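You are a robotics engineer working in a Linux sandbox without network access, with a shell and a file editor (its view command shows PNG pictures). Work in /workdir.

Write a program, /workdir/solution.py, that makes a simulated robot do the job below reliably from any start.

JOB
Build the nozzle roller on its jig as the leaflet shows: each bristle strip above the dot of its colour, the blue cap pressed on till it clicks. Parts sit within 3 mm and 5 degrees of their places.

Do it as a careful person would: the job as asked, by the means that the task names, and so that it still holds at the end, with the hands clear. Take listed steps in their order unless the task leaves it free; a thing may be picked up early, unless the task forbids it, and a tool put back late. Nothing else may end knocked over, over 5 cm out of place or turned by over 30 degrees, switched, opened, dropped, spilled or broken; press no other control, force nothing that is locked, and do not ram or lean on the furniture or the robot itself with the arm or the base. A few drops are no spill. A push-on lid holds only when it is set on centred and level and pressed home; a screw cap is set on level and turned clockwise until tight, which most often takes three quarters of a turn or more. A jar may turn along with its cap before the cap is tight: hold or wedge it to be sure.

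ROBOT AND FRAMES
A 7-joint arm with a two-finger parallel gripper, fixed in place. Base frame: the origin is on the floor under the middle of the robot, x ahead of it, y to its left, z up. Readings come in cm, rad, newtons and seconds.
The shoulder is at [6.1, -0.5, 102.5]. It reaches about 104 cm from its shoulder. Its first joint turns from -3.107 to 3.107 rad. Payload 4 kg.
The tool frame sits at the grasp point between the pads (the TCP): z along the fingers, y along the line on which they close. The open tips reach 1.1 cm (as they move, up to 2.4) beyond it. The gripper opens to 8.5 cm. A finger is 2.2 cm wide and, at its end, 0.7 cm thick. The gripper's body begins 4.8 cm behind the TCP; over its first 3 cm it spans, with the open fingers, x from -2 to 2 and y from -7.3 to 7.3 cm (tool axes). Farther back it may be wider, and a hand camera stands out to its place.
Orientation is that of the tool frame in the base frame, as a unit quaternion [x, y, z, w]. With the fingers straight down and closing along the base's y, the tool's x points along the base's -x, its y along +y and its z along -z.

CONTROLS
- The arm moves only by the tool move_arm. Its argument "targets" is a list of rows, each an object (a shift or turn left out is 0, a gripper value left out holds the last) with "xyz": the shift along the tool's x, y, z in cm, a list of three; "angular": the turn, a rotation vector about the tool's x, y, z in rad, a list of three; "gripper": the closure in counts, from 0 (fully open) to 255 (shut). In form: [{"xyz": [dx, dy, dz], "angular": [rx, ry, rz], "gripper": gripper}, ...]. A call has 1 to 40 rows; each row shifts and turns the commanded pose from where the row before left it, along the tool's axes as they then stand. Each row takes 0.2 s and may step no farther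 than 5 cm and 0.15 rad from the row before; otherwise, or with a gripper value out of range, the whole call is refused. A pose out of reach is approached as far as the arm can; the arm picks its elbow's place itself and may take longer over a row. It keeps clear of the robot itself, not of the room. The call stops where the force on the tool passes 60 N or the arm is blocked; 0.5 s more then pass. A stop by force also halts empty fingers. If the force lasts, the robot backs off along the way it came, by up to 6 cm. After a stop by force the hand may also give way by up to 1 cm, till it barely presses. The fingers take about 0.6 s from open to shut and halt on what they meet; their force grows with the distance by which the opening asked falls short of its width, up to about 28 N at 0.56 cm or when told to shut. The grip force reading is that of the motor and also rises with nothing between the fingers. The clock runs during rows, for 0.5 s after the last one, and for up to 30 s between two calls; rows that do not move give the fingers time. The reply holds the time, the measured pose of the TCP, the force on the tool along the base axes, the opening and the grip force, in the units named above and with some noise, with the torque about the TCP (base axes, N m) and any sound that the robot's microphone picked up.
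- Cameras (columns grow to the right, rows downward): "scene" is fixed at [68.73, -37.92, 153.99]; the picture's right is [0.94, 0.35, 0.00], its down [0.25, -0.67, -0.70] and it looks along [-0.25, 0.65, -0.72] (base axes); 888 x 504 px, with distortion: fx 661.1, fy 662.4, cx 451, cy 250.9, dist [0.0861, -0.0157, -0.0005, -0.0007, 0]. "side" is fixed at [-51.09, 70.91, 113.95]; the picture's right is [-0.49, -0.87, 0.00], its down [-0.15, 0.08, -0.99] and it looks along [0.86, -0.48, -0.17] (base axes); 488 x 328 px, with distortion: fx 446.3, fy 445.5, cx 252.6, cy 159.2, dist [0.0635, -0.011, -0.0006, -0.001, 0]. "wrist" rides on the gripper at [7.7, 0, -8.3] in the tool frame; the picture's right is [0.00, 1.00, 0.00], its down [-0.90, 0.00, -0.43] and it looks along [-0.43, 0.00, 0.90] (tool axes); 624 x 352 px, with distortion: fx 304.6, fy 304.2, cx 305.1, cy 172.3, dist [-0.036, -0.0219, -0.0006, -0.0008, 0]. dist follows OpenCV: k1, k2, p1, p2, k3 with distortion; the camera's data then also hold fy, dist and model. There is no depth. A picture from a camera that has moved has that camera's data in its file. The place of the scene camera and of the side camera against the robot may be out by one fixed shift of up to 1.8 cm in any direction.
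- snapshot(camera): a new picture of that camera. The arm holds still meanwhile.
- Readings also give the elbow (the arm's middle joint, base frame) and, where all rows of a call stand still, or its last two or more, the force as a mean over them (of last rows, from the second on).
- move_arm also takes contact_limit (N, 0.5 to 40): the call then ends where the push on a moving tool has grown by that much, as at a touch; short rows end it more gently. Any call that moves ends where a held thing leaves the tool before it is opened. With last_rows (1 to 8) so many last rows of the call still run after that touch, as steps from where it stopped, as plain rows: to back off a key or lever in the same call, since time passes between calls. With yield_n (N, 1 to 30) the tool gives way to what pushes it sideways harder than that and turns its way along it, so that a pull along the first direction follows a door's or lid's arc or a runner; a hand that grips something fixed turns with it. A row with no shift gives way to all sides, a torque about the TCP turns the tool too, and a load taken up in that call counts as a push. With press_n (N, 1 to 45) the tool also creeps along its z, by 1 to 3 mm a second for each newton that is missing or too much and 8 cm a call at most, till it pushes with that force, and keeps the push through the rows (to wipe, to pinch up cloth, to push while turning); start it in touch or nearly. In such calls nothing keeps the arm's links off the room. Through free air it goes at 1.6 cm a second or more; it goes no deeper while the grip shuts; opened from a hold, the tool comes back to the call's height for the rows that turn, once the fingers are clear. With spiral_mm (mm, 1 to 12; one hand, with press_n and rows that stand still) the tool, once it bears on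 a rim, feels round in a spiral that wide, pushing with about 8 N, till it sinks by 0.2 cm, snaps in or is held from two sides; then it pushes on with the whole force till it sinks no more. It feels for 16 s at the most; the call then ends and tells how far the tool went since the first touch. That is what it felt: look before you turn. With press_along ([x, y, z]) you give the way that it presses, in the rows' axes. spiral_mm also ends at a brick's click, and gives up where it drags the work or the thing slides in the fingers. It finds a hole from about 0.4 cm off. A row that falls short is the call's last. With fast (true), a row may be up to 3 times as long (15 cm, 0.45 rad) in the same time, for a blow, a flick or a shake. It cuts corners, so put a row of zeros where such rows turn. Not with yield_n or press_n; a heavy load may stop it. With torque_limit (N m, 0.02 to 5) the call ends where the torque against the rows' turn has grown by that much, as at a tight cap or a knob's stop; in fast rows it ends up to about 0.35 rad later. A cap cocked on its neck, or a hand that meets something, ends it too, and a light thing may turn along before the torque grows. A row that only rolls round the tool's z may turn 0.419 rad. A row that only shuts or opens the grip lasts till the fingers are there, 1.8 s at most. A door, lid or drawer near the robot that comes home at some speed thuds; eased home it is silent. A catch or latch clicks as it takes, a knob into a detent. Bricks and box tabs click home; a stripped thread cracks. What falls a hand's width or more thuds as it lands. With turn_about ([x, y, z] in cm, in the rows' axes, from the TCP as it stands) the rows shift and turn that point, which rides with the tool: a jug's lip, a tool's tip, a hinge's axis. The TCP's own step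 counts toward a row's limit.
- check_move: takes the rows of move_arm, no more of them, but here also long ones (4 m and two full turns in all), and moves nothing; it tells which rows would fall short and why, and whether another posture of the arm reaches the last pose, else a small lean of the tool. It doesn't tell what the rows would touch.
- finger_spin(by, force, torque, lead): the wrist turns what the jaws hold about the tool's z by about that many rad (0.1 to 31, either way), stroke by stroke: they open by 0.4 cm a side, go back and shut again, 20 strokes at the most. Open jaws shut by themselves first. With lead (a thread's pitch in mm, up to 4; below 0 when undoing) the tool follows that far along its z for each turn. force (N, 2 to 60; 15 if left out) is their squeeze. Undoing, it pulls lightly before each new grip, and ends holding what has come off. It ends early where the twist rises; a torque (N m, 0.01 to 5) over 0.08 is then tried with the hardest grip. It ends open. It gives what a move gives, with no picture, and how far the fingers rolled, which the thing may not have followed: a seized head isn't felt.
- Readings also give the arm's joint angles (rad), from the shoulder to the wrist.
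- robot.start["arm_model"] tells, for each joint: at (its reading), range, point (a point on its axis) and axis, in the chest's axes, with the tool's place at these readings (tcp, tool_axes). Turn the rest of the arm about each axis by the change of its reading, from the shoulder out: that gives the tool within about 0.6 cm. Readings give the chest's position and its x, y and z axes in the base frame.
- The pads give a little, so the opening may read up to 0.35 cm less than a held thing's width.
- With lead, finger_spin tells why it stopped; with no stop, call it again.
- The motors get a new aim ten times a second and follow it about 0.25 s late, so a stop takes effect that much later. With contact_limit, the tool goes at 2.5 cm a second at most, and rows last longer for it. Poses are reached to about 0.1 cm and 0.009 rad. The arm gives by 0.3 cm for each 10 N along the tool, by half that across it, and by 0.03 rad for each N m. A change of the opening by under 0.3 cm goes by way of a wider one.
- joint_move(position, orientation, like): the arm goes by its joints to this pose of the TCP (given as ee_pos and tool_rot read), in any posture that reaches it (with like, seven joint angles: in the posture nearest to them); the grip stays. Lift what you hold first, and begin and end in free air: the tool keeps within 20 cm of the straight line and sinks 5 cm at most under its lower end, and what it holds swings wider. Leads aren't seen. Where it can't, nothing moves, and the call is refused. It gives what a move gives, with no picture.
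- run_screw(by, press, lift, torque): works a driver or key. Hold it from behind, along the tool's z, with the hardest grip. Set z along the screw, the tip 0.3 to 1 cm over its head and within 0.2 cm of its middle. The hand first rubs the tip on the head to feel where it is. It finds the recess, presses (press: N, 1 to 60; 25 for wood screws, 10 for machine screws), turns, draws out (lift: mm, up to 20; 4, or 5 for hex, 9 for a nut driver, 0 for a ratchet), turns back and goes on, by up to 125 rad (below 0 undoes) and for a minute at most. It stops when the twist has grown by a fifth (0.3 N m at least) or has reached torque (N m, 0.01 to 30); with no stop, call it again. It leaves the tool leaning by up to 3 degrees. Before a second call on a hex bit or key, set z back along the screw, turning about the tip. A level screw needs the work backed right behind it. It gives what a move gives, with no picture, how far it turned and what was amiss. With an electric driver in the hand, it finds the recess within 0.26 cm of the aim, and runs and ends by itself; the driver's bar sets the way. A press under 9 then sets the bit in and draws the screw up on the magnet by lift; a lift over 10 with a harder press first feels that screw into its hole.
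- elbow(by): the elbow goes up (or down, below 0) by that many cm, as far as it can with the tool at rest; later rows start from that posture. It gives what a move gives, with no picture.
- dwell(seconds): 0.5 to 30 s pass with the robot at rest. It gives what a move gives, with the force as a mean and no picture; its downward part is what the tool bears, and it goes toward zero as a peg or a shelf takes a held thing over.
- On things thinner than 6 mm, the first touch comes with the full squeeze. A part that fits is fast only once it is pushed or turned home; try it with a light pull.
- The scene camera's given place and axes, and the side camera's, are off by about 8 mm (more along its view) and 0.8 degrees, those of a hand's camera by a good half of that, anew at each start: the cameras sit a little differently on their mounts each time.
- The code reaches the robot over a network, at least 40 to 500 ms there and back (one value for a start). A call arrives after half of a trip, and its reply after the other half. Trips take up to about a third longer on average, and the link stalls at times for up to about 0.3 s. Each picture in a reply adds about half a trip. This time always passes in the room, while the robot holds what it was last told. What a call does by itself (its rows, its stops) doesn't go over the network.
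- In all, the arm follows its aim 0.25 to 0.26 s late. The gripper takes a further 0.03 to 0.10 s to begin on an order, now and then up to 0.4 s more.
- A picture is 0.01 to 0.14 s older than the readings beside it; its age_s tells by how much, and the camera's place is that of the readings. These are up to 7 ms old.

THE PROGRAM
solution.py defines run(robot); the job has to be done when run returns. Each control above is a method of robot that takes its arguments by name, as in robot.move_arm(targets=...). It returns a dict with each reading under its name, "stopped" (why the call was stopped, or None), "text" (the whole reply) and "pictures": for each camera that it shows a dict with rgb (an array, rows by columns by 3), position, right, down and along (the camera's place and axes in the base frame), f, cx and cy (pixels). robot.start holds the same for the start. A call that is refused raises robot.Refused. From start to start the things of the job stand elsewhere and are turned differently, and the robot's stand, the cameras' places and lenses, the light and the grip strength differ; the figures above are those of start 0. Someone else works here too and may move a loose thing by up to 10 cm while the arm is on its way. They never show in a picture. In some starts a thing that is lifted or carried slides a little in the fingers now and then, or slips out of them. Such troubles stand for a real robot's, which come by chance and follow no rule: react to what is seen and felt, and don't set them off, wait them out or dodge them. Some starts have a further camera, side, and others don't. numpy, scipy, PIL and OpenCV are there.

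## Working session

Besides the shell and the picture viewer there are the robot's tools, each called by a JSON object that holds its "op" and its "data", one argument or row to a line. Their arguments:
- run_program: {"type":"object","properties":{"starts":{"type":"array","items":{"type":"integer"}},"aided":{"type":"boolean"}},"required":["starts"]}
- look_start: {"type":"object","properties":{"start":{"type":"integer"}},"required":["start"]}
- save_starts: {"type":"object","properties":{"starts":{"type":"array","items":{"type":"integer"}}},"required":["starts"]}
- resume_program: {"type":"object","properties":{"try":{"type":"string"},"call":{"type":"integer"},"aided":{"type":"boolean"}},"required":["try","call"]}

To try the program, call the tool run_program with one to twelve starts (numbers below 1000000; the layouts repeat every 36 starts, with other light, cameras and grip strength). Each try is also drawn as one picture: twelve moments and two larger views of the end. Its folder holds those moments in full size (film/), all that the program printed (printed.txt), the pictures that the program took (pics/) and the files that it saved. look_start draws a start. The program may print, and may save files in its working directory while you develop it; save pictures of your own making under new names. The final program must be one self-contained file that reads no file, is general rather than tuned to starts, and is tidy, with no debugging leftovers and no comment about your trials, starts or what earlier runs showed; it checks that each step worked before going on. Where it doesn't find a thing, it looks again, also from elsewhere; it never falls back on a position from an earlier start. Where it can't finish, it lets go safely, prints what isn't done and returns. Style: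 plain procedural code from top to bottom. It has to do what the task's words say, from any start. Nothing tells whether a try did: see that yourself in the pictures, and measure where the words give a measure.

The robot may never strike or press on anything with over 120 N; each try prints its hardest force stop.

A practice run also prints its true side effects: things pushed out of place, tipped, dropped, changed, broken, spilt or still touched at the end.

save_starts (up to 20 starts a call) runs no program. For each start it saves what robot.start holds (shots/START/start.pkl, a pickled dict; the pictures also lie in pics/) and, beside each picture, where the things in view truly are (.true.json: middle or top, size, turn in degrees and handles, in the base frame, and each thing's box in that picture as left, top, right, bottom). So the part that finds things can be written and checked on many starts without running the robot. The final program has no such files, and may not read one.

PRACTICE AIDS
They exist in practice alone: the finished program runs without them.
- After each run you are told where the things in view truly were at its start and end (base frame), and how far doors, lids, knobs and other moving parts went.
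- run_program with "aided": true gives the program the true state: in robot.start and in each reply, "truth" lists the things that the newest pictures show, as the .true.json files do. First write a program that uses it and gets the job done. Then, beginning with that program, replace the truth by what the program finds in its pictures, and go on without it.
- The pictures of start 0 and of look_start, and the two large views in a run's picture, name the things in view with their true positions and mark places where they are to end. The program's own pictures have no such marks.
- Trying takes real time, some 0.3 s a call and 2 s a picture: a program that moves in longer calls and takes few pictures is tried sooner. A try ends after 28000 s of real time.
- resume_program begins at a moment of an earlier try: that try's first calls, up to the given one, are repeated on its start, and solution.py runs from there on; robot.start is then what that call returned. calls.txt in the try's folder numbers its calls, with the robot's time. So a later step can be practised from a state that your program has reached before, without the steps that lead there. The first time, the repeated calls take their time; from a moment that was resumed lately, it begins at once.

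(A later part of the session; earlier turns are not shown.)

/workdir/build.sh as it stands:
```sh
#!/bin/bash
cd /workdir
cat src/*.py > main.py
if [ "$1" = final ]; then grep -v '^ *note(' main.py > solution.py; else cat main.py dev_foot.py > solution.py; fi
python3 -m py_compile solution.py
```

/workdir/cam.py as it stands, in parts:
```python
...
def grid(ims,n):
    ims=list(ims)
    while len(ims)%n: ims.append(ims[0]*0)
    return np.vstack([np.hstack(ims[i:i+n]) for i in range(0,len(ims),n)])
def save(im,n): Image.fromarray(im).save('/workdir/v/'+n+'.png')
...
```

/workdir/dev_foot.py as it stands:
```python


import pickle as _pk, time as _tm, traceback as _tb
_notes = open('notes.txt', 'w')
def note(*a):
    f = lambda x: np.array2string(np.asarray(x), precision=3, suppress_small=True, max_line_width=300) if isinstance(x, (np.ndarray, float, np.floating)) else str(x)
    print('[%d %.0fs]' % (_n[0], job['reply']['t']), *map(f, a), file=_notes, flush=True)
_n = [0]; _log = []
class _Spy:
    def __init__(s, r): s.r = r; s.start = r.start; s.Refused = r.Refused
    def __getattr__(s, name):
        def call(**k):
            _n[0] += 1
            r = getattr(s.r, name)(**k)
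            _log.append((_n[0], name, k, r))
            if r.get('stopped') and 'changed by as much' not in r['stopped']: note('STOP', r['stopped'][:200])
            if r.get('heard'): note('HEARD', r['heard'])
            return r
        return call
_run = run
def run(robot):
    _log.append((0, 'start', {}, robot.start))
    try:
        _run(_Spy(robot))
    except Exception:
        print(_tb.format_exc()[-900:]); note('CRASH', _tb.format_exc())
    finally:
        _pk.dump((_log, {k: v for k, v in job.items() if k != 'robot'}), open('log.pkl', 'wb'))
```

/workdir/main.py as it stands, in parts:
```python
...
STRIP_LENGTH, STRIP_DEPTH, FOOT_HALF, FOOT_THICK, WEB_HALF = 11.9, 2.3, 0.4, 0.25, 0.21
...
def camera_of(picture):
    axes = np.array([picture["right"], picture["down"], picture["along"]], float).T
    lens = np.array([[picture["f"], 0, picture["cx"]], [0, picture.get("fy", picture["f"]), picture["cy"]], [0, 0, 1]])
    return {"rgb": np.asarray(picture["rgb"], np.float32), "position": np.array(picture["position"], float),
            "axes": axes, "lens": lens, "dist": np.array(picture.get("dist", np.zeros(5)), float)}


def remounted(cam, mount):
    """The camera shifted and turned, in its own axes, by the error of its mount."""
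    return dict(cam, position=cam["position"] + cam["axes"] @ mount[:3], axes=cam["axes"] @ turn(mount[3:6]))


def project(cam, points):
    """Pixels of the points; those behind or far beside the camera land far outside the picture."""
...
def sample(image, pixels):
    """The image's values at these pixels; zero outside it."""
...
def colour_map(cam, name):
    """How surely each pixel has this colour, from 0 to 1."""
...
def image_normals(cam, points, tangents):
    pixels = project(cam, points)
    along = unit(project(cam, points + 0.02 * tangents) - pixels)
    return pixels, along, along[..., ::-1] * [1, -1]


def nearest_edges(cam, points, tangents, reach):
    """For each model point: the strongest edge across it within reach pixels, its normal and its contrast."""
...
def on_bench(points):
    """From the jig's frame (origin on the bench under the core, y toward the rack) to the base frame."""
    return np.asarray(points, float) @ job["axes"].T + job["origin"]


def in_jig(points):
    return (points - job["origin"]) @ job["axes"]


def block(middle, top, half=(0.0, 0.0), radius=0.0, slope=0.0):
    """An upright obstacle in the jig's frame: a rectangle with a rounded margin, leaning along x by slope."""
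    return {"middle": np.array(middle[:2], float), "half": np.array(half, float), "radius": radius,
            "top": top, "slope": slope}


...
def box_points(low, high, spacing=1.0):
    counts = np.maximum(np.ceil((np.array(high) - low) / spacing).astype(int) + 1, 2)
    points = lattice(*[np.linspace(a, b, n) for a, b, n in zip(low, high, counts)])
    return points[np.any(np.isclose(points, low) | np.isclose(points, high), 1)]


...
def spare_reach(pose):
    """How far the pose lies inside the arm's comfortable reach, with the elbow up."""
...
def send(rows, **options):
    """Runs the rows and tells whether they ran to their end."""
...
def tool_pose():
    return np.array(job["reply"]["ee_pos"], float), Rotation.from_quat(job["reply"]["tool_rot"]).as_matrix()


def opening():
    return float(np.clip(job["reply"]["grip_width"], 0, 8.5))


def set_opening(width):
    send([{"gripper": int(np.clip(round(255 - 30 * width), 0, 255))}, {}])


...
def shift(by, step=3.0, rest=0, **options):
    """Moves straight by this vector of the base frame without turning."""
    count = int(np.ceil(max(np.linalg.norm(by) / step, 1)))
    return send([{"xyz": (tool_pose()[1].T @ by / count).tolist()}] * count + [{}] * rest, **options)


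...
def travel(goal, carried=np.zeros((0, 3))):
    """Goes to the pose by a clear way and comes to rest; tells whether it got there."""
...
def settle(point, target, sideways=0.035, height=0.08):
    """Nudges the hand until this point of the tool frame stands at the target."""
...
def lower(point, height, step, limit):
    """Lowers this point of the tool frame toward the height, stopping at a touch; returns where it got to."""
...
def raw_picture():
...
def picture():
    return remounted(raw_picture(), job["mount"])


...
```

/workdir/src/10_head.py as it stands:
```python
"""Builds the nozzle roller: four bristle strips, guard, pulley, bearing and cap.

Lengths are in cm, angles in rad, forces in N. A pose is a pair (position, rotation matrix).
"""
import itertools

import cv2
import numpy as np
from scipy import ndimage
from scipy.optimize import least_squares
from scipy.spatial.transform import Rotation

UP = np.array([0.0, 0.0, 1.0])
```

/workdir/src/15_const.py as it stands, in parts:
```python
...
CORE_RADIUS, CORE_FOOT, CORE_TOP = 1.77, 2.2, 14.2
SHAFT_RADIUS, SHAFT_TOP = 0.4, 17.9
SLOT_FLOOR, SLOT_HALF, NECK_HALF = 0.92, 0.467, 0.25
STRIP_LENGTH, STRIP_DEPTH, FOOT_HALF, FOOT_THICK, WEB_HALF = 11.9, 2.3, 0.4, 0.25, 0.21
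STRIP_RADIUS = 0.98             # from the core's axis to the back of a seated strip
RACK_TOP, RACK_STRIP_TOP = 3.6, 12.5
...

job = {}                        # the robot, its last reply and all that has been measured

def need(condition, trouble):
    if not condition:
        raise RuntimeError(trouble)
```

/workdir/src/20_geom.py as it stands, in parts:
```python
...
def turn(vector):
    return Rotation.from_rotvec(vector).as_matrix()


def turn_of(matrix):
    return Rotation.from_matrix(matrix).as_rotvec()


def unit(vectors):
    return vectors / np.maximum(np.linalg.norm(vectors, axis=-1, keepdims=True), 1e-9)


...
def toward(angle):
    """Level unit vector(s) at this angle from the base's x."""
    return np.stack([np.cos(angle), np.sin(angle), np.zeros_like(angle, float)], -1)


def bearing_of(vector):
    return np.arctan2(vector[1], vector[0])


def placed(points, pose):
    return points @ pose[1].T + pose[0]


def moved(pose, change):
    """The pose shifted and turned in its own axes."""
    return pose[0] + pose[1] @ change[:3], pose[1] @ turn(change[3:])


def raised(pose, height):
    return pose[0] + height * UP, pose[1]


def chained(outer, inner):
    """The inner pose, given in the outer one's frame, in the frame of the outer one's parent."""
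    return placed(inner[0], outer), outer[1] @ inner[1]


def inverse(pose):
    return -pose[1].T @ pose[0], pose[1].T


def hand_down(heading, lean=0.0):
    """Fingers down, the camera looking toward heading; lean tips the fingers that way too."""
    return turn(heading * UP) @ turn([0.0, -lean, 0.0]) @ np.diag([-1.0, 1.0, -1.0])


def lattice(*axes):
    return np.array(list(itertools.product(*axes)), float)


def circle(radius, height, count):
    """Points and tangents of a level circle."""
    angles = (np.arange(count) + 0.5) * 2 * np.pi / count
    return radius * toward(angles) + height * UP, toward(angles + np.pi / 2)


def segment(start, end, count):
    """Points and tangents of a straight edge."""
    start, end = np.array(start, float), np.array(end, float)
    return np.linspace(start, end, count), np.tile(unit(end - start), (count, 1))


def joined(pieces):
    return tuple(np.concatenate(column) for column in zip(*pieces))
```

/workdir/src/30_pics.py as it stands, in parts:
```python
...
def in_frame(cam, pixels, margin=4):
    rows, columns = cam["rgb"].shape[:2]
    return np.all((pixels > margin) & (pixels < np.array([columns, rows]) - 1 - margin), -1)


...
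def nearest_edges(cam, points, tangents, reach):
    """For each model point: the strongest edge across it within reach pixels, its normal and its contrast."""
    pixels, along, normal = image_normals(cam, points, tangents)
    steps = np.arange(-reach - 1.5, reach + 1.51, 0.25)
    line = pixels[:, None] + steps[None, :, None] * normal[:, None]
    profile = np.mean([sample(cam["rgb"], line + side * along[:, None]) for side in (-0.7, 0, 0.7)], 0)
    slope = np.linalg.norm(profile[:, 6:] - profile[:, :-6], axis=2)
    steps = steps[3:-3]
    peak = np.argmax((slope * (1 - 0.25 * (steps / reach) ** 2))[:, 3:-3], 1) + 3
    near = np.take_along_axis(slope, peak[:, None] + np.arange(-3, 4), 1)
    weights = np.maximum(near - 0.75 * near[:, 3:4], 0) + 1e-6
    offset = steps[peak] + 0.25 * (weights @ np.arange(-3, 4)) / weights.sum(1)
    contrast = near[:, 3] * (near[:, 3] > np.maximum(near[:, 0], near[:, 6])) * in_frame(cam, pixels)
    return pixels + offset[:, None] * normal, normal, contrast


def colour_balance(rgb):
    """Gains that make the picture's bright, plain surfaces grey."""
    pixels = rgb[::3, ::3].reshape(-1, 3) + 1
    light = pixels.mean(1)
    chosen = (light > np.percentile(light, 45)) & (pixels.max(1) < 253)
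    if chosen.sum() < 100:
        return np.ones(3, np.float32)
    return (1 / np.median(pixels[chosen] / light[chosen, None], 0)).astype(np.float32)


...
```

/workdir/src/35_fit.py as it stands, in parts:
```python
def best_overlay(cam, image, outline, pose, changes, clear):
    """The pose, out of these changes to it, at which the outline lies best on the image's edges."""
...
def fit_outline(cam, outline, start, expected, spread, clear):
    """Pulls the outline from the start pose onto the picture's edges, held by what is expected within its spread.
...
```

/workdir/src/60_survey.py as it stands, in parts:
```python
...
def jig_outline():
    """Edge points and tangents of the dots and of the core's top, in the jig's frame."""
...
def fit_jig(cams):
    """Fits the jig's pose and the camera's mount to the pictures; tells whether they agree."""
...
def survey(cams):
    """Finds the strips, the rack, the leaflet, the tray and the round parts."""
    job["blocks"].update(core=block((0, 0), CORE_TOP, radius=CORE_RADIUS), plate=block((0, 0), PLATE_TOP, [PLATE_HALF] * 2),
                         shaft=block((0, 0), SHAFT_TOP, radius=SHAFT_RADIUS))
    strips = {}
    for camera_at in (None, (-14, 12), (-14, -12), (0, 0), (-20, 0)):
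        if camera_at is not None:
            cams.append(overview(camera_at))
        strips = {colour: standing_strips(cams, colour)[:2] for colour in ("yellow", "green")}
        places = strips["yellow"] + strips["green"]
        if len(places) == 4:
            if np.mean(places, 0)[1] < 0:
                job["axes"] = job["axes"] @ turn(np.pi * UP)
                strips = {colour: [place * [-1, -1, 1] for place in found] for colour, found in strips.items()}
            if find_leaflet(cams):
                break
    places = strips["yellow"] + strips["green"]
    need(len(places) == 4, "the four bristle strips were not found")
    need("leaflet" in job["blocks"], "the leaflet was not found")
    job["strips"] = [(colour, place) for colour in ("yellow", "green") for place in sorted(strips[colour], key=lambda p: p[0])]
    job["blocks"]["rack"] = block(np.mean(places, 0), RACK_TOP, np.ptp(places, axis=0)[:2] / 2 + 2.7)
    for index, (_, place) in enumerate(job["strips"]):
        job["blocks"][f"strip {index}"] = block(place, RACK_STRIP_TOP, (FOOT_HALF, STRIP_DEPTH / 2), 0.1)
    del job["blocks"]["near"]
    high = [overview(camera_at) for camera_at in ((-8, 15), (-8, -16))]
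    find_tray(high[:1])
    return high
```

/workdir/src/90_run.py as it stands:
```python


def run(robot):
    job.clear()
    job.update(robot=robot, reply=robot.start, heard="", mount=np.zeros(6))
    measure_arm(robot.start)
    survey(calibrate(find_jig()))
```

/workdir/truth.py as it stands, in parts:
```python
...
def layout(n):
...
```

```bash
cd /workdir; cat > src/70_strips.py <<'E'


# ---------------------------------------------------------------- the bristle strips
# A strip's frame lies in the middle of the lower edge of its foot's back, x toward the bristles, z up.

def strip_outline(lowest=0.0):
    """The edges that show from above and behind, down to this height on the strip."""
    top = STRIP_LENGTH
    pieces = [segment((0, -0.25, top), (0, 0.25, top), 5)]
    if lowest == 0:
        pieces.append(segment((0, -0.2, 0), (0, 0.2, 0), 6))
    for side in (-1, 1):
        pieces.append(segment((0, side * FOOT_HALF, lowest + 0.9), (0, side * FOOT_HALF, top - 0.3), 14))
        pieces.append(segment((FOOT_THICK, side * 0.29, top), (FOOT_THICK, side * 0.33, top), 2))
        pieces.append(segment((0.45, side * WEB_HALF, top), (0.95, side * WEB_HALF, top), 3))
    return joined(pieces)
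E
./build.sh; cat > u4.py <<'E'
import pickle,numpy as np,main as M,cv2, cam as C
log=dict(pickle.load(open('runs/008_start0/log.pkl','rb')))
x=np.load('x1.npy'); print(x)
u=np.array([.70711,.70711,0]); v=np.array([-.70711,.70711,0])
S=(46*u-11.35*v+72.6*M.UP, M.turn(-np.pi/4*M.UP))
ims=[]
held=M.chained(M.inverse(log['held']['pose']),S)
print(held)
for n in('pre','held','lifted','high','above'):
    r=log[n]; cam=M.remounted(M.camera_of(r['pictures']['wrist']),x)
    exp=S if n=='pre' else M.chained(r['pose'],held)
    ol=M.strip_outline(3.0 if n in('pre','held') else 0)
    clear=np.ones(cam['rgb'].shape[:2],np.float32)
    ch=M.lattice(np.arange(-.6,.61,.1),np.arange(-.3,.31,.05),[0],[0],[0],[0])
    st=M.best_overlay(cam,255*M.colour_map(cam,'yellow'),ol,exp,ch,clear)
    for sz in(0.02,0.5):
        p,q=M.fit_outline(cam,ol,st,exp,np.array([.3,.2,sz,.01,.02,.01]),clear)
        rel=M.chained(M.inverse(exp),p); print(n,sz,rel[0].round(3),M.turn_of(rel[1]).round(4),round(q,2))
        if sz==0.02: P=p
    px=M.project(cam,M.placed(ol[0],P)); e,nm,c=M.nearest_edges(cam,M.placed(ol[0],P),ol[1]@P[1].T,2)
    print(np.round(np.sum((e-px)*nm,1),1)); print(c.round())
    im=cv2.resize(r['pictures']['wrist']['rgb'][100:300,270:340],None,fx=4,fy=4,interpolation=cv2.INTER_CUBIC)
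    for a in px: cv2.circle(im,(int((a[0]-270+.5)*4),int((a[1]-100+.5)*4)),1,(255,0,0),-1)
    ims.append(im)
C.save(C.grid(ims,5),'a')
E
python3 u4.py
```

```text
[-2.39181081e-01 -1.61422543e-01  1.07825731e-01  1.38480383e-04
  4.37352610e-03 -1.15165884e-03  5.93828788e+01  2.26668242e+01
  7.31183041e+01  7.86912389e-01  3.71175247e+00  8.13485863e-01
  1.29882728e+01  1.77628537e+00  9.19281109e-01  1.28868254e+00
  4.67350249e-01  2.49530267e-01]
(array([ 2.28262365,  0.06568717, 11.3       ]), array([[-0.99998309, -0.00581581,  0.        ],
       [-0.00581581,  0.99998309,  0.        ],
       [ 0.        ,  0.        , -1.        ]]))
pre 0.02 [-0.159 -0.1    0.002] [-0.0111  0.002  -0.0002] 0.77
pre 0.5 [-0.188 -0.092  0.299] [-0.0094 -0.0074 -0.0018] 0.79
[ 0.1  0.1  0.1  0.2  0.2  1.8 -0.3 -0.3 -0.2 -0.2 -0.2 -0.2 -0.2 -0.3
 -0.3  1.6  1.4  0.4 -0.   2.   0.3 -0.1 -0.5 -0.9  2.4  0.1 -0.1 -0.1
  0.6  0.5  0.3  0.2  1.   0.4  0.   0.8  0.4 -0.2 -2.2 -2.1  0.3  0.2
 -0.5]
[ 43.  44.  46.  45.  45.  31.  31.  44.  57.  59.  59.  47.  42.  42.
  33.  35.  34.  35.  43.  51.  44.   0.  80. 106.   0.  22.  32.  34.
  40.  53.  51.  36.  38.  29.  22.  24.  39.  43.  61.  57.  82.  94.
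  86.]
held 0.02 [-0.115 -0.061 -0.001] [-0.0022  0.0059 -0.002 ] 0.77
held 0.5 [-0.108 -0.06  -0.066] [-0.0022  0.0092 -0.0021] 0.77
[-0.4 -0.3 -0.3 -0.2 -0.1 -0.1 -0.1 -0.2 -0.   0.  -1.2 -1.4  1.   1.
  1.1  0.3 -0.3 -0.  -1.7 -0.7 -0.8 -0.   0.   0.5 -0.4 -0.5  0.7  0.4
  0.1 -0.   0.4 -0.1 -0.5  0.3  0.3  0.8 -0.1  0.8  0.8  0.9 -0.8 -0.6
 -0.4]
[31. 25. 24. 20. 17. 24. 33. 36. 40. 38. 26. 36. 38. 35. 36.  0. 68. 48.
 80. 70. 45. 60. 47. 31. 17. 22. 30. 48. 46. 39. 35. 26. 21. 20. 25. 80.
 51. 74. 72. 60. 48. 44. 34.]
lifted 0.02 [-0.03  -0.003  0.001] [ 0.0023 -0.0045 -0.001 ] 0.82
lifted 0.5 [-0.043 -0.004  0.047] [ 0.0023 -0.0062 -0.0009] 0.84
[-0.3 -0.2 -0.2 -0.2 -0.1 -0.1 -0.  -0.1 -0.   0.  -0.  -1.1 -1.  -0.8
 -0.6  0.  -0.1 -0.1  0.1  0.2 -0.  -0.5 -0.3  0.  -1.6 -1.  -1.   0.
  0.1  0.8  0.6  0.7  0.3 -0.1 -0.2  0.4  0.1  0.   0.4 -0.2  0.5  0.2
  0.2  0.8  1.1  1.1 -0.7 -0.5 -0.5]
[ 40.  30.  32.  29.  29.  63.  62.  63.  64.  63.  53.  43.  47.  44.
  40.  34.  46.  51.  66.  74.  75.  87.  90.  92.  88.  77.  50.  71.
  50.  29.  23.  31.  49.  51.  38.  46.  67.  37.  81.  77. 110.  80.
 113.  87.  81.  70.  49.  45.  32.]
high 0.02 [-0.011 -0.056  0.001] [ 0.0016 -0.0047 -0.0023] 0.88
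high 0.5 [-0.03  -0.056  0.07 ] [ 0.0017 -0.0071 -0.0019] 0.88
[-0.3 -0.2 -0.2 -0.1 -0.3 -0.1 -0.1 -0.   0.   0.   0.  -0.3 -0.3 -0.3
 -0.3 -0.1 -0.   0.1  0.1  0.1 -0.  -0.5 -0.2  0.2 -1.4 -0.9 -1.1 -0.
  0.1  0.1 -0.2  0.3  0.4  0.1 -0.   0.5  0.2 -0.1  0.6 -0.   0.7  0.1
  0.4  1.   1.1  1.2 -0.5 -0.4 -0.3]
[ 31.  28.  29.  27.  26.  54.  58.  62.  62.  65.  67.  40.  53.  55.
  59.  72.  80.  84.  78.  71.  64.  77.  76.  79.  83.  76.  50. 102.
  85.  45.  50.  41.  55.  68.  65.  76. 100.  75. 106.  83.  98.  69.
 103.  85.  68.  57.  52.  40.  28.]
above 0.02 [ 0.165 -0.018  0.003] [ 0.0027 -0.0026  0.0003] 0.67
above 0.5 [ 0.048 -0.033  0.409] [ 0.0013 -0.0184 -0.0006] 0.76
[-0.2 -0.   0.2  0.1 -0.1  0.5  0.2 -0.3 -0.8 -0.7  0.2 -1.4 -0.5 -0.6
 -0.6 -0.3 -0.2 -0.  -0.   0.1 -0.3 -0.5 -0.2 -1.4 -1.3 -1.5 -1.1  0.2
  0.2 -2.4  1.2  0.3  0.3  0.1  0.1  0.7  0.3  0.8  0.6  0.3  0.9  1.4
  0.7  1.5  1.  -1.3 -0.3 -0.1 -1.5]
[ 85.  29.  29.  37.  73.  87.  85.  88.  96.  90.  74.  59.  72.  72.
  73.  75.  74.  74.  70.  66.  63.  80.  80.  47. 100.   3.   2.  79.
  59.   0.  37.  63.  73.  64.  57.  82.  76.  63.  91.  69.  91.  76.
   0.  53.   6.   3.  40.  31.  10.]
```

View /workdir/v/a.png

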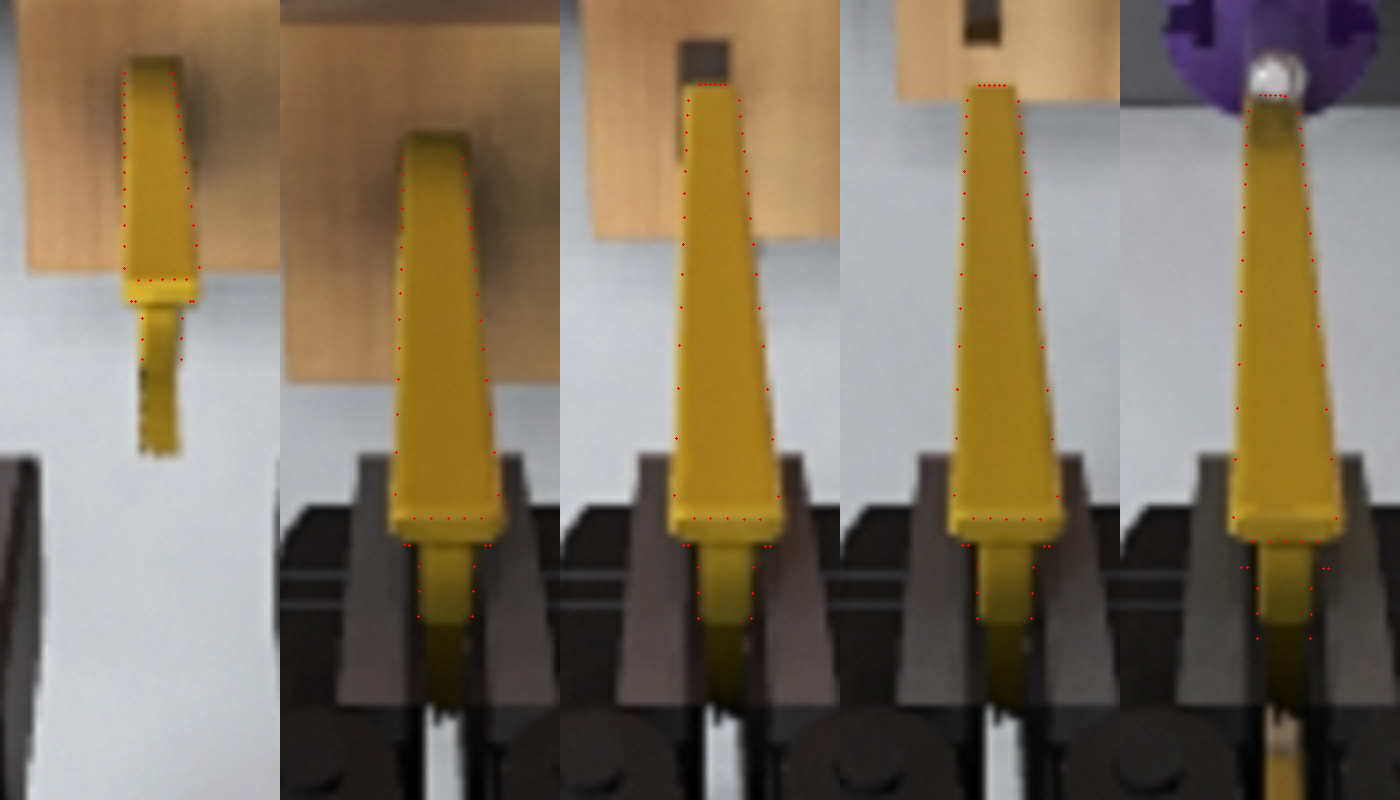

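```bash
cd /workdir; python3 - <<'E'
p='/workdir/src/30_pics.py'; s=open(p).read()
a=s.index('    slope = np.linalg.norm(profile[:, 6:]'); b=s.index('def colour_balance')
s=s[:a]+'''    slope, linear = (np.linalg.norm(values[:, 6:] - values[:, :-6], axis=2) for values in (profile, profile ** GAMMA))
    steps = steps[3:-3]
    peak = np.argmax((slope * (1 - 0.25 * (steps / reach) ** 2))[:, 3:-3], 1) + 3
    window = np.clip(peak[:, None] + np.arange(-5, 6), 0, len(steps) - 1)
    near, linear = np.take_along_axis(slope, window, 1), np.take_along_axis(linear, window, 1)
    weights = np.maximum(linear - 0.75 * linear[:, 2:-2].max(1, keepdims=True), 0) + 1e-6
    offset = np.sum(weights * steps[window], 1) / weights.sum(1)
    contrast = near[:, 5] * (near[:, 5] > np.maximum(near[:, 2], near[:, 8])) * in_frame(cam, pixels)
    return pixels + offset[:, None] * normal, normal, contrast


'''+s[b:]
s=s.replace("steps = np.arange(-reach - 1.5, reach + 1.51, 0.25)","steps = np.arange(-reach - 1.5, reach + 1.51, 0.25)")
open(p,'w').write(s)
p='/workdir/src/15_const.py'; s=open(p).read()
s=s.replace("job = {} ","GAMMA = 2.2                     # edges are placed in linear light, where blur does not shift them\n\njob = {} ")
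open(p,'w').write(s)
E
./build.sh; cat > offline.py <<'E'
import pickle,numpy as np,main as M
def load(run):
    log,job=pickle.load(open(f'/workdir/runs/{run}/log.pkl','rb'))
    M.job.clear(); M.job.update(job); M.note=lambda *a: print(*[np.round(x,3) if isinstance(x,(np.ndarray,float)) else x for x in a])
    cams={}; last=log[0][3]
    class R:
        def snapshot(s,camera): return s.r
    M.job['robot']=R()
    for n,name,k,r in log:
        if name=='snapshot':
            if k['camera']=='wrist':
                M.job['reply']=last; M.job['robot'].r=r; cams[n]=M.raw_picture(); cams[n]['opening']=M.opening()
        else: last=r
    return log,job,cams
E
cat > u5.py <<'E'
from offline import *
import truth
for g in (1.0,1.6,2.2):
  M.GAMMA=g
  for s in (0,3,9,21):
    log,job,cams=load(f'010_start{s}')
    o=truth.layout(s)[0]
    c=list(cams.values())[-10:-2]
    M.fit_jig(c)
E
python3 u5.py; python3 u4.py | grep -A3 '^high 0.5'
```

```text
jig 773 0.185 [-2.1000e-01 -9.6000e-02  9.1000e-02  1.0000e-03  3.0000e-03  3.0000e-03
  5.9367e+01  2.2663e+01  7.2008e+01  7.8200e-01]
jig 744 0.195 [ 4.8500e-01 -3.4200e-01 -1.6600e-01 -4.0000e-03 -2.0000e-03 -1.0000e-03
  6.6471e+01  2.9642e+01  7.1873e+01  7.8400e-01]
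jig 763 0.17 [ 2.8100e-01 -4.6100e-01 -5.7800e-01 -3.0000e-03  1.3000e-02 -2.0000e-03
  6.1555e+01 -6.3410e+00  7.2059e+01 -7.8900e-01]
jig 767 0.185 [-2.3400e-01  3.4700e-01  1.0360e+00 -7.0000e-03 -3.0000e-03  2.0000e-03
  5.2398e+01  2.9719e+01  7.1970e+01  7.8100e-01]
jig 772 0.237 [-2.1300e-01 -1.2800e-01  1.1500e-01  1.0000e-03  4.0000e-03  3.0000e-03
  5.9377e+01  2.2666e+01  7.1963e+01  7.8200e-01]
jig 751 0.212 [ 4.8400e-01 -3.8000e-01 -1.5700e-01 -5.0000e-03 -2.0000e-03 -0.0000e+00
  6.6477e+01  2.9643e+01  7.1839e+01  7.8400e-01]
jig 762 0.204 [ 2.6400e-01 -5.2000e-01 -5.3900e-01 -4.0000e-03  1.4000e-02 -3.0000e-03
  6.1572e+01 -6.3410e+00  7.1973e+01 -7.8800e-01]
jig 772 0.219 [-2.4200e-01  2.9400e-01  1.0660e+00 -8.0000e-03 -3.0000e-03  1.0000e-03
  5.2414e+01  2.9725e+01  7.1893e+01  7.8300e-01]
jig 770 0.364 [-2.1200e-01 -1.9300e-01  1.3200e-01  0.0000e+00  3.0000e-03  3.0000e-03
  5.9394e+01  2.2672e+01  7.1887e+01  7.8200e-01]
jig 748 0.354 [ 4.9400e-01 -4.2900e-01 -1.5500e-01 -6.0000e-03 -2.0000e-03 -1.0000e-03
  6.6487e+01  2.9649e+01  7.1783e+01  7.8300e-01]
jig 760 0.349 [ 2.6200e-01 -5.9600e-01 -5.0900e-01 -4.0000e-03  1.4000e-02 -5.0000e-03
  6.1594e+01 -6.3400e+00  7.1870e+01 -7.8600e-01]
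jig 767 0.349 [-2.4100e-01  2.0700e-01  1.0780e+00 -9.0000e-03 -3.0000e-03  0.0000e+00
  5.2436e+01  2.9733e+01  7.1789e+01  7.8500e-01]
high 0.5 [-0.141 -0.059  0.418] [ 0.0024 -0.0193  0.0017] 0.8
[-1.5 -1.4 -1.4 -1.3 -1.4 -0.1 -0.1 -0.  -0.  -0.  -0.  -0.3 -1.1 -1.
 -0.9 -0.7 -0.5 -0.3 -0.2 -0.3 -0.6 -1.  -0.7 -0.4 -1.2 -0.  -0.4  0.2
  0.2  0.2  0.   0.8  0.8  0.4  0.4  0.8  0.4  0.3  0.8  0.3  0.9  0.5
```

```bash
cd /workdir; cat > u6.py <<'E'
from offline import *
M.GAMMA=1
np.set_printoptions(linewidth=200,precision=2,suppress=True)
for s in (0,3,9,21):
    log,job,cams=load(f'010_start{s}')
    c=[M.remounted(x,job['mount']) for x in list(cams.values())[-10:-2]]
    print('start',s)
    for ci in (0,3,5):
      cam=c[ci]
      for k in (0,1,2,3):
        pts,tg=M.circle(0.8,1.2,24); pts=M.on_bench(pts+3.7*M.toward(k*np.pi/2)); tg=tg@job['axes'].T
        px,al,nm=M.image_normals(cam,pts,tg)
        st=np.arange(-4,4.01,.25)
        pr=M.sample(cam['rgb'][...,1],px[:,None]+st[None,:,None]*nm[:,None])
        if pr.std(0).max()>14: continue
        pr=pr.mean(0)
        if pr[0]<pr[-1]: pr=pr[::-1]
        out=[]
        for g in (1,2.2):
            d=-np.diff(pr**g); x=(st[1:]+st[:-1])/2; d=np.maximum(d-0.05*d.max(),0); m=d@x/d.sum(); sd=np.sqrt(d@(x-m)**2/d.sum()); out+=[m,sd,d@(x-m)**3/d.sum()/sd**3]
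        print(ci,k,np.array(out),pr[::4].round())
E
python3 u6.py
```

```text
start 0
0 1 [ 0.04  0.97 -0.09 -0.4   0.9   0.03] [181. 182. 178. 159. 117.  73.  51.  48.  50.]
0 2 [ 0.12  1.05 -0.09 -0.28  1.    0.03] [170. 171. 167. 152. 120.  85.  65.  60.  60.]
0 3 [ 0.06  0.94 -0.01 -0.35  0.86  0.13] [199. 202. 200. 179. 133.  84.  60.  57.  58.]
3 0 [ 0.15  1.04 -0.   -0.21  0.98  0.12] [118. 119. 117. 107.  87.  63.  49.  46.  46.]
3 1 [-0.15  2.04  0.44 -0.18  2.04  0.46] [43. 43. 43. 43. 43. 43. 42. 42. 42.]
3 2 [ 0.14  1.02 -0.   -0.2   0.97  0.1 ] [149. 150. 148. 136. 110.  81.  66.  61.  61.]
3 3 [ 0.14  0.94  0.08 -0.2   0.87  0.24] [198. 200. 200. 183. 144. 101.  80.  76.  77.]
5 0 [ 0.08  1.05  0.01 -0.22  1.    0.1 ] [113. 114. 112. 103.  85.  66.  55.  53.  52.]
5 1 [ 0.11  0.94  0.08 -0.27  0.86  0.24] [160. 162. 161. 146. 110.  73.  54.  50.  50.]
start 3
0 0 [-0.25  1.42 -0.25 -0.78  1.37 -0.08] [130. 126. 118. 104.  84.  63.  50.  46.  46.]
0 1 [ 0.23  1.14 -0.08 -0.26  1.06  0.08] [193. 194. 189. 170. 135.  94.  66.  56.  55.]
0 2 [ 0.19  1.24 -0.09 -0.26  1.19  0.04] [166. 165. 160. 145. 120.  91.  71.  63.  62.]
3 0 [ 0.18  1.16  0.07 -0.17  1.1   0.19] [87. 87. 85. 78. 65. 52. 43. 40. 39.]
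3 1 [ 0.22  1.13 -0.07 -0.25  1.05  0.08] [126. 127. 123. 112.  89.  62.  44.  38.  38.]
5 0 [ 0.24  1.2  -0.   -0.18  1.12  0.13] [86. 87. 84. 77. 63. 48. 37. 33. 32.]
5 1 [-0.44  1.47  0.21 -0.65  1.43  0.22] [34. 33. 32. 30. 28. 26. 25. 24. 24.]
5 2 [ 0.17  1.21 -0.02 -0.26  1.14  0.11] [109. 109. 106.  96.  79.  60.  47.  42.  41.]
5 3 [ 0.15  1.1  -0.06 -0.26  1.03  0.1 ] [146. 146. 143. 129. 104.  75.  57.  51.  51.]
start 9
0 0 [-2.09  1.05  0.08 -2.16  1.04  0.15] [40. 38. 36. 34. 33. 33. 34. 36. 37.]
0 1 [ 0.1   1.08 -0.06 -0.37  0.99  0.09] [121. 122. 119. 106.  81.  53.  37.  33.  34.]
0 2 [ 0.12  1.18  0.04 -0.28  1.1   0.2 ] [113. 114. 111. 100.  81.  62.  50.  45.  44.]
0 3 [ 0.16  1.11 -0.07 -0.32  1.03  0.12] [118. 120. 117. 104.  82.  56.  39.  34.  34.]
3 0 [ 0.17  1.13  0.   -0.24  1.06  0.15] [104. 105. 102.  93.  75.  55.  43.  38.  38.]
3 1 [ 0.18  1.07 -0.01 -0.2   1.    0.14] [175. 176. 174. 159. 128.  93.  72.  66.  66.]
3 2 [ 0.18  1.16 -0.05 -0.17  1.12  0.1 ] [138. 139. 136. 124. 105.  83.  67.  62.  62.]
3 3 [1.39 1.03 0.06 1.34 1.02 0.1 ] [37. 37. 39. 39. 39. 38. 36. 35. 35.]
5 0 [ 0.22  1.2   0.02 -0.19  1.13  0.12] [99. 99. 96. 88. 73. 56. 45. 41. 39.]
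5 1 [ 0.23  1.16  0.04 -0.22  1.07  0.11] [186. 186. 182. 165. 134.  98.  74.  65.  63.]
5 3 [ 0.02  1.04 -0.06 -0.36  0.99  0.09] [109. 110. 108.  97.  76.  54.  42.  39.  39.]
start 21
0 1 [ 0.11  1.03 -0.01 -0.32  0.95  0.13] [179. 181. 177. 159. 122.  82.  59.  54.  54.]
0 2 [ 0.11  1.13 -0.09 -0.27  1.08  0.03] [155. 155. 151. 137. 112.  84.  66.  61.  61.]
3 0 [ 0.17  1.11 -0.03 -0.18  1.07  0.1 ] [94. 95. 93. 86. 71. 55. 45. 41. 41.]
3 1 [ 0.21  1.06 -0.06 -0.23  0.98  0.11] [141. 142. 140. 127.  99.  68.  48.  42.  42.]
3 2 [ 0.11  1.17  0.01 -0.25  1.12  0.08] [142. 141. 138. 126. 105.  82.  69.  64.  63.]
5 0 [ 0.24  1.08  0.01 -0.14  1.01  0.14] [94. 95. 93. 86. 70. 52. 40. 36. 36.]
5 1 [ 1.31  2.1  -1.26  1.23  2.1  -1.22] [33. 32. 33. 34. 34. 33. 31. 30. 29.]
5 2 [ 0.19  1.11 -0.1  -0.19  1.07  0.04] [123. 123. 120. 110.  91.  67.  52.  48.  48.]
5 3 [ 0.15  1.07 -0.08 -0.23  1.02  0.07] [163. 164. 161. 146. 118.  86.  66.  61.  61.]
```

```bash
cd /workdir; python3 - <<'E'
p='/workdir/src/30_pics.py'; s=open(p).read()
a=s.index('    slope, linear = ('); b=s.index('def colour_balance')
s=s[:a]+'''    slope = np.linalg.norm(profile[:, 6:] - profile[:, :-6], axis=2)
    steps = steps[3:-3]
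    peak = np.argmax((slope * (1 - 0.25 * (steps / reach) ** 2))[:, 3:-3], 1) + 3
    near = np.take_along_axis(slope, peak[:, None] + np.arange(-3, 4), 1)
    weights = np.maximum(near - 0.75 * near[:, 3:4], 0) + 1e-6
    offset = steps[peak] + 0.25 * (weights @ np.arange(-3, 4)) / weights.sum(1)
    contrast = near[:, 3] * (near[:, 3] > np.maximum(near[:, 0], near[:, 6])) * in_frame(cam, pixels)
    return pixels + offset[:, None] * normal, normal, contrast


'''+s[b:]
open(p,'w').write(s)
p='/workdir/src/15_const.py'; s=open(p).read()
s=s.replace("GAMMA = 2.2                     # edges are placed in linear light, where blur does not shift them\n\n","")
open(p,'w').write(s)
E
./build.sh; cat > u7.py <<'E'
from offline import *
import truth
np.set_printoptions(linewidth=200,precision=3,suppress=True)
for s in (0,3,9,21):
    log,job,cams=load(f'010_start{s}')
    c=[M.remounted(x,job['mount']) for x in list(cams.values())[-10:-2]]
    pts,tg=M.jig_outline(); n=len(pts)//4
    grp=np.tile(np.array([0]*16+[1]*8+[2]*4+[3]*2+[4]*2+[3]*2+[4]*2),4)
    out=np.zeros_like(pts)
    q=np.arange(len(pts))//n
    for i in range(len(pts)):
        R=M.turn(q[i]*np.pi/2*M.UP); l=R.T@pts[i]
        out[i]=R@{0:M.unit((l-[3.7,0,0])*[1,1,0]),1:M.unit(l*[1,1,0]),2:np.array([1,0,0.]),3:np.array([0,np.sign(l[1]),0]),4:np.array([0,np.sign(l[1]),0])}[grp[i]]
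    res={}
    for cam in c[1:]:
        W=M.on_bench(pts); e,nm,ct=M.nearest_edges(cam,W,tg@job['axes'].T,1.5); px=M.project(cam,W)
        sc=np.sum((M.project(cam,M.on_bench(pts+0.01*out))-px)*nm,1)/0.01
        d=np.sum((e-px)*nm,1)/sc
        face=np.sum((out@job['axes'].T)[:,:2]*M.unit((cam['position']-W)[:,:2]),1)
        for g in range(5):
            for f,(a,b) in enumerate(((-1.1,-.6),(-.6,0),(0,.6),(.6,1.1))):
                m=(grp==g)&(face>=a)&(face<b)&(ct>15)
                res.setdefault((g,f),[]).extend(d[m])
    print('start',s,job['origin']-truth.layout(s)[0])
    for g,name in enumerate(('dot','rim','floor','slot','neck')): print('  ',name,[(round(float(np.median(res[g,f])),3),len(res[g,f])) if len(res[g,f]) else None for f in range(4)])
E
python3 u7.py
```

```text
start 0 [-0.037  0.026  0.014]
   dot [(0.004, 124), (0.005, 73), (0.006, 73), (0.002, 102)]
   rim [(-0.006, 65), (0.0, 47), (0.033, 28), (0.017, 31)]
   floor [(-0.015, 21), (-0.007, 28), (0.021, 6), (-0.008, 37)]
   slot [(0.001, 35), (0.002, 11), (0.021, 15), (-0.001, 34)]
   neck [(0.005, 37), (-0.008, 9), (0.02, 17), (0.001, 34)]
start 3 [ 0.019 -0.069 -0.138]
   dot [(0.01, 118), (0.005, 77), (0.009, 74), (0.012, 98)]
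   rim [(-0.018, 62), (-0.001, 49), (0.024, 25), (-0.057, 14)]
   floor [(0.004, 15), (0.005, 20), (-0.005, 13), (-0.001, 33)]
   slot [(-0.0, 32), (-0.015, 13), (0.011, 14), (-0.017, 33)]
   neck [(-0.003, 34), (-0.012, 11), (0.006, 11), (-0.005, 33)]
start 9 [0.045 0.012 0.058]
   dot [(0.011, 112), (0.004, 78), (0.007, 71), (0.005, 91)]
   rim [(-0.017, 63), (-0.002, 43), (0.016, 16), (-0.036, 15)]
   floor [(-0.005, 13), (0.004, 24), (0.007, 20), (-0.002, 25)]
   slot [(-0.004, 28), (0.008, 10), (-0.004, 22), (-0.01, 27)]
   neck [(-0.004, 30), (-0.014, 14), (-0.007, 24), (-0.003, 24)]
start 21 [ 0.071  0.008 -0.036]
   dot [(0.009, 130), (0.01, 71), (0.007, 73), (0.003, 85)]
   rim [(-0.015, 63), (0.003, 43), (0.028, 26), (-0.027, 19)]
   floor [(-0.015, 21), (-0.004, 24), (0.004, 17), (-0.01, 30)]
   slot [(-0.005, 32), (0.003, 16), (0.004, 17), (-0.007, 27)]
   neck [(0.0, 31), (-0.0, 16), (0.009, 20), (-0.001, 30)]
```

```bash
cd /workdir; cat > src/70_strips.py <<'E'


# ---------------------------------------------------------------- the bristle strips
# A strip's frame lies in the middle of the lower edge of its foot's back, x toward the bristles, z up.

def strip_outline(lowest=0.0):
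    """The edges that show from above and behind, down to this height on the strip."""
    top = STRIP_LENGTH
    pieces = [segment((0, -0.15, top), (0, 0.15, top), 4)]
    if lowest == 0:
        pieces.append(segment((0, -0.2, 0), (0, 0.2, 0), 6))
    for side in (-1, 1):
        pieces.append(segment((0, side * FOOT_HALF, lowest + 0.9), (0, side * FOOT_HALF, top - 0.2), 14))
        pieces.append(segment((0.05, side * FOOT_HALF, top), (0.12, side * FOOT_HALF, top), 2))
        pieces.append(segment((FOOT_THICK, side * 0.29, top), (FOOT_THICK, side * 0.33, top), 3))
        pieces.append(segment((0.4, side * WEB_HALF, top), (0.95, side * WEB_HALF, top), 4))
    return joined(pieces)


def strip_grip(lean):
    """The tool's pose in the strip's frame: near the top, the pads on the bristles alone, so that they pass the core."""
    return np.array([STRIP_DEPTH + max(-2.4 * np.sin(lean), 0), 0, STRIP_LENGTH - 0.6]), hand_down(0.0, lean)


def strip_in_rack(colour, expected):
    cam = picture()
    outline, clear = strip_outline(RACK_TOP), cam["free"].astype(np.float32)
    changes = lattice(np.arange(-1.2, 1.21, 0.08), np.arange(-0.9, 0.91, 0.06), [0], [0], [0], [0])
    start = best_overlay(cam, 255 * colour_map(cam, colour), outline, expected, changes, clear)
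    found, share = fit_outline(cam, outline, start, start, np.array([0.2, 0.2, 0.02, 0.01, 0.003, 0.01]), clear)
    note("rack fit", share, chained(inverse(expected), found)[0], turn_of(expected[1].T @ found[1]))
    grip_height = np.array([0, 0, STRIP_LENGTH - 2])
    return (placed(grip_height, found) - grip_height, expected[1]) if share > 0.4 else None


def strip_in_hand(colour, held, depth_spread):
    """The strip's pose in the tool frame as the camera sees it, or None."""
    cam = picture()
    outline, expected, clear = strip_outline(), chained(cam["pose"], held), np.ones(cam["free"].shape, np.float32)
    changes = np.array([[low, 0, 0, 0, (high - low) / STRIP_LENGTH, 0] for low, high in
                        lattice(np.arange(-3, 3.01, 0.1), np.arange(-0.9, 0.91, 0.06))])
    start = best_overlay(cam, 255 * colour_map(cam, colour), outline, expected, changes, clear)
    found, share = fit_outline(cam, outline, start, start, np.array([0.3, 0.15, depth_spread, 0.015, 0.03, 0.004]), clear)
    note("hand fit", share, chained(inverse(expected), found)[0], turn_of(expected[1].T @ found[1]))
    return chained(inverse(cam["pose"]), found) if share > 0.4 else None


def take_strip(index, slot):
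    """Draws the strip out of the rack; returns its pose in the tool frame, or None."""
    colour, place = job["strips"][index]
    strip = on_bench(place + [0, 1.0, RACK_STRIP_TOP - STRIP_LENGTH]), job["axes"] @ turn(-np.pi / 2 * UP)
    stops = strip, raised(strip, 6), raised(slot, 1), raised(slot, -STRIP_LENGTH)
    grip = strip_grip(max(np.radians(np.arange(-12, 16, 3)), key=lambda lean: -2 * abs(lean) + min(
        1.0, *[spare_reach(chained(stop, strip_grip(lean))) for stop in stops])))
    note("take", index, colour, turn_of(grip[1] @ hand_down(0.0).T), [round(spare_reach(chained(stop, grip)), 1) for stop in stops])
    set_opening(2.4)
    need(travel(raised(chained(strip, grip), 3.6)), "the hand did not get to the rack")
    strip = strip_in_rack(colour, strip)
    if strip is None:
        return None
    goal = chained(strip, grip)[0]
    settle(ORIGIN, goal + 3.4 * UP, 0.15, 0.3)
    if lower(ORIGIN, goal[2], 0.5, 4) < goal[2] + 0.3:
        settle(ORIGIN, goal, 0.06, 0.1)
        send([{"gripper": 255}, {}, {}])
    note("gripped", opening(), job["reply"]["ft_force"])
    if not 0.25 < opening() < 0.65:
        set_opening(2.4)
        shift(4 * UP, 1.0)
        return None
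    axes = inverse(grip)[1]
    held = chained(inverse(tool_pose()), strip)[0] * [1, 0, 1], axes
    del job["blocks"][f"strip {index}"]
    shift((RACK_TOP + 1.5) * UP, 1.0)
    return held


def start_strip(colour, held, slot):
    """Brings the strip's lower end into the slot; returns its pose in the tool frame, or None if it is gone."""
    body = box_points([0, -FOOT_HALF, 0], [STRIP_DEPTH, FOOT_HALF, STRIP_LENGTH])
    beside = moved(slot, np.array([1.3, 0, 0.9, 0, 0, 0]))
    for aim in ((0, 0), (0, 0), (0.07, 0), (-0.07, 0), (0, 0.07), (0, -0.07), (0.14, 0), (-0.14, 0)):
        for _ in range(3):
            travel(chained(beside, inverse(held)), placed(body, held))
            seen = strip_in_hand(colour, held, 0.03) if opening() > 0.2 else None
            if seen is None:
                return None
            held = seen
            if np.linalg.norm(turn_of(chained(tool_pose(), held)[1].T @ slot[1])) < 0.012:
                break
        target = placed(np.array([*aim, 0]), slot)
        settle(held[0], target + 0.8 * UP, 0.1, 0.2)
        if lower(held[0], target[2] + 0.2, 0.2, 2.5) < target[2] + 0.3:
            settle(held[0], target + 0.2 * UP, 0.025, 0.1)
            note("aimed", slot[1].T @ (chained(tool_pose(), held)[0] - target), turn_of(slot[1].T @ chained(tool_pose(), held)[1]))
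            lower(held[0], target[2] - 1.2, 0.15, 3)
        depth = target[2] - chained(tool_pose(), held)[0][2]
        note("depth", depth, slot[1].T @ (chained(tool_pose(), held)[0] - target), slot[1].T @ job["reply"]["ft_force"])
        if depth > 1.0:
            return held
        held = held[0] + tool_pose()[1].T @ (depth * UP), held[1]
        shift((1.0 + max(depth, 0)) * UP, 0.5)
    need(False, f"a {colour} strip does not go into its slot")


def slide_strip_home(held, slot):
    """Slides the strip down to the slot's end, easing whatever pushes it sideways, and lets go."""
    floor = job["origin"][2] + CORE_FOOT
    for _ in range(6):
        reached = lower(held[0], floor - 0.4, 0.5, 6)
        note("slid", reached - floor, slot[1].T @ (chained(tool_pose(), held)[0] - slot[0]), slot[1].T @ job["reply"]["ft_force"])
        if reached < floor + 0.2 or opening() < 0.2:
            break
        shift(0.015 * np.array(job["reply"]["ft_force"]) * [1, 1, 0] + 0.1 * UP, rest=1)
    set_opening(2.4)
    shift((job["origin"][2] + SHAFT_TOP + 4 - tool_pose()[0][2]) * UP, 2.0, rest=2)
    return reached < floor + 0.2


def strip_shows(cam, colour, slot):
    """Whether the tops of a seated strip's bristles show at this slot."""
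    tops = placed(segment((1.0, 0, -0.15), (2.0, 0, -0.15), 8)[0], slot)
    return np.mean(sample(colour_map(cam, colour), project(cam, tops))) > 0.5


def fit_strips():
    for index, (colour, _) in enumerate(job["strips"]):
        direction = job["dots"][colour] + np.pi * (index % 2)
        slot = job["origin"] + STRIP_RADIUS * toward(direction) + CORE_TOP * UP, turn(direction * UP)
        held = take_strip(index, slot) or take_strip(index, slot)
        need(held, f"a {colour} strip could not be taken from the rack")
        held = start_strip(colour, held, slot)
        need(held, f"a {colour} strip slipped out of the fingers")
        home = slide_strip_home(held, slot)
        need(home and strip_shows(picture(), colour, slot), f"a {colour} strip is not seated")
        job["blocks"][f"strip {index}"] = block(in_jig(placed(np.array([STRIP_DEPTH / 2, 0, 0]), slot)), CORE_TOP, radius=STRIP_DEPTH / 2)
E
python3 - <<'E'
p='/workdir/src/10_head.py'; s=open(p).read()
s=s.replace("UP = np.array([0.0, 0.0, 1.0])","ORIGIN, UP = np.zeros(3), np.array([0.0, 0.0, 1.0])")
open(p,'w').write(s)
p='/workdir/src/60_survey.py'; s=open(p).read()
s=s.replace('''    strips = {}
    for camera_at in (None,''','''    job["dots"] = {"green": bearing_of(job["axes"][:, 0]), "yellow": bearing_of(job["axes"][:, 1])}
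    for camera_at in (None,''')
s=s.replace('''            if np.mean(places, 0)[1] < 0:
                job["axes"] = job["axes"] @ turn(np.pi * UP)
                strips = {colour: [place * [-1, -1, 1] for place in found] for colour, found in strips.items()}
''','''            quarters = turn(np.round(bearing_of(np.mean(places, 0)) / (np.pi / 2) - 1) * np.pi / 2 * UP)
            job["axes"] = job["axes"] @ quarters
            strips = {colour: [place @ quarters for place in found] for colour, found in strips.items()}
''')
open(p,'w').write(s)
p='/workdir/src/90_run.py'; s=open(p).read()
s+='    fit_strips()\n'
open(p,'w').write(s)
p='/workdir/src/15_const.py'; s=open(p).read()
s=s.replace("11.9, 2.3, 0.4, 0.25, 0.21","11.9, 2.3, 0.41, 0.23, 0.21")
open(p,'w').write(s)
E
./build.sh
```

```text
(no output)
```

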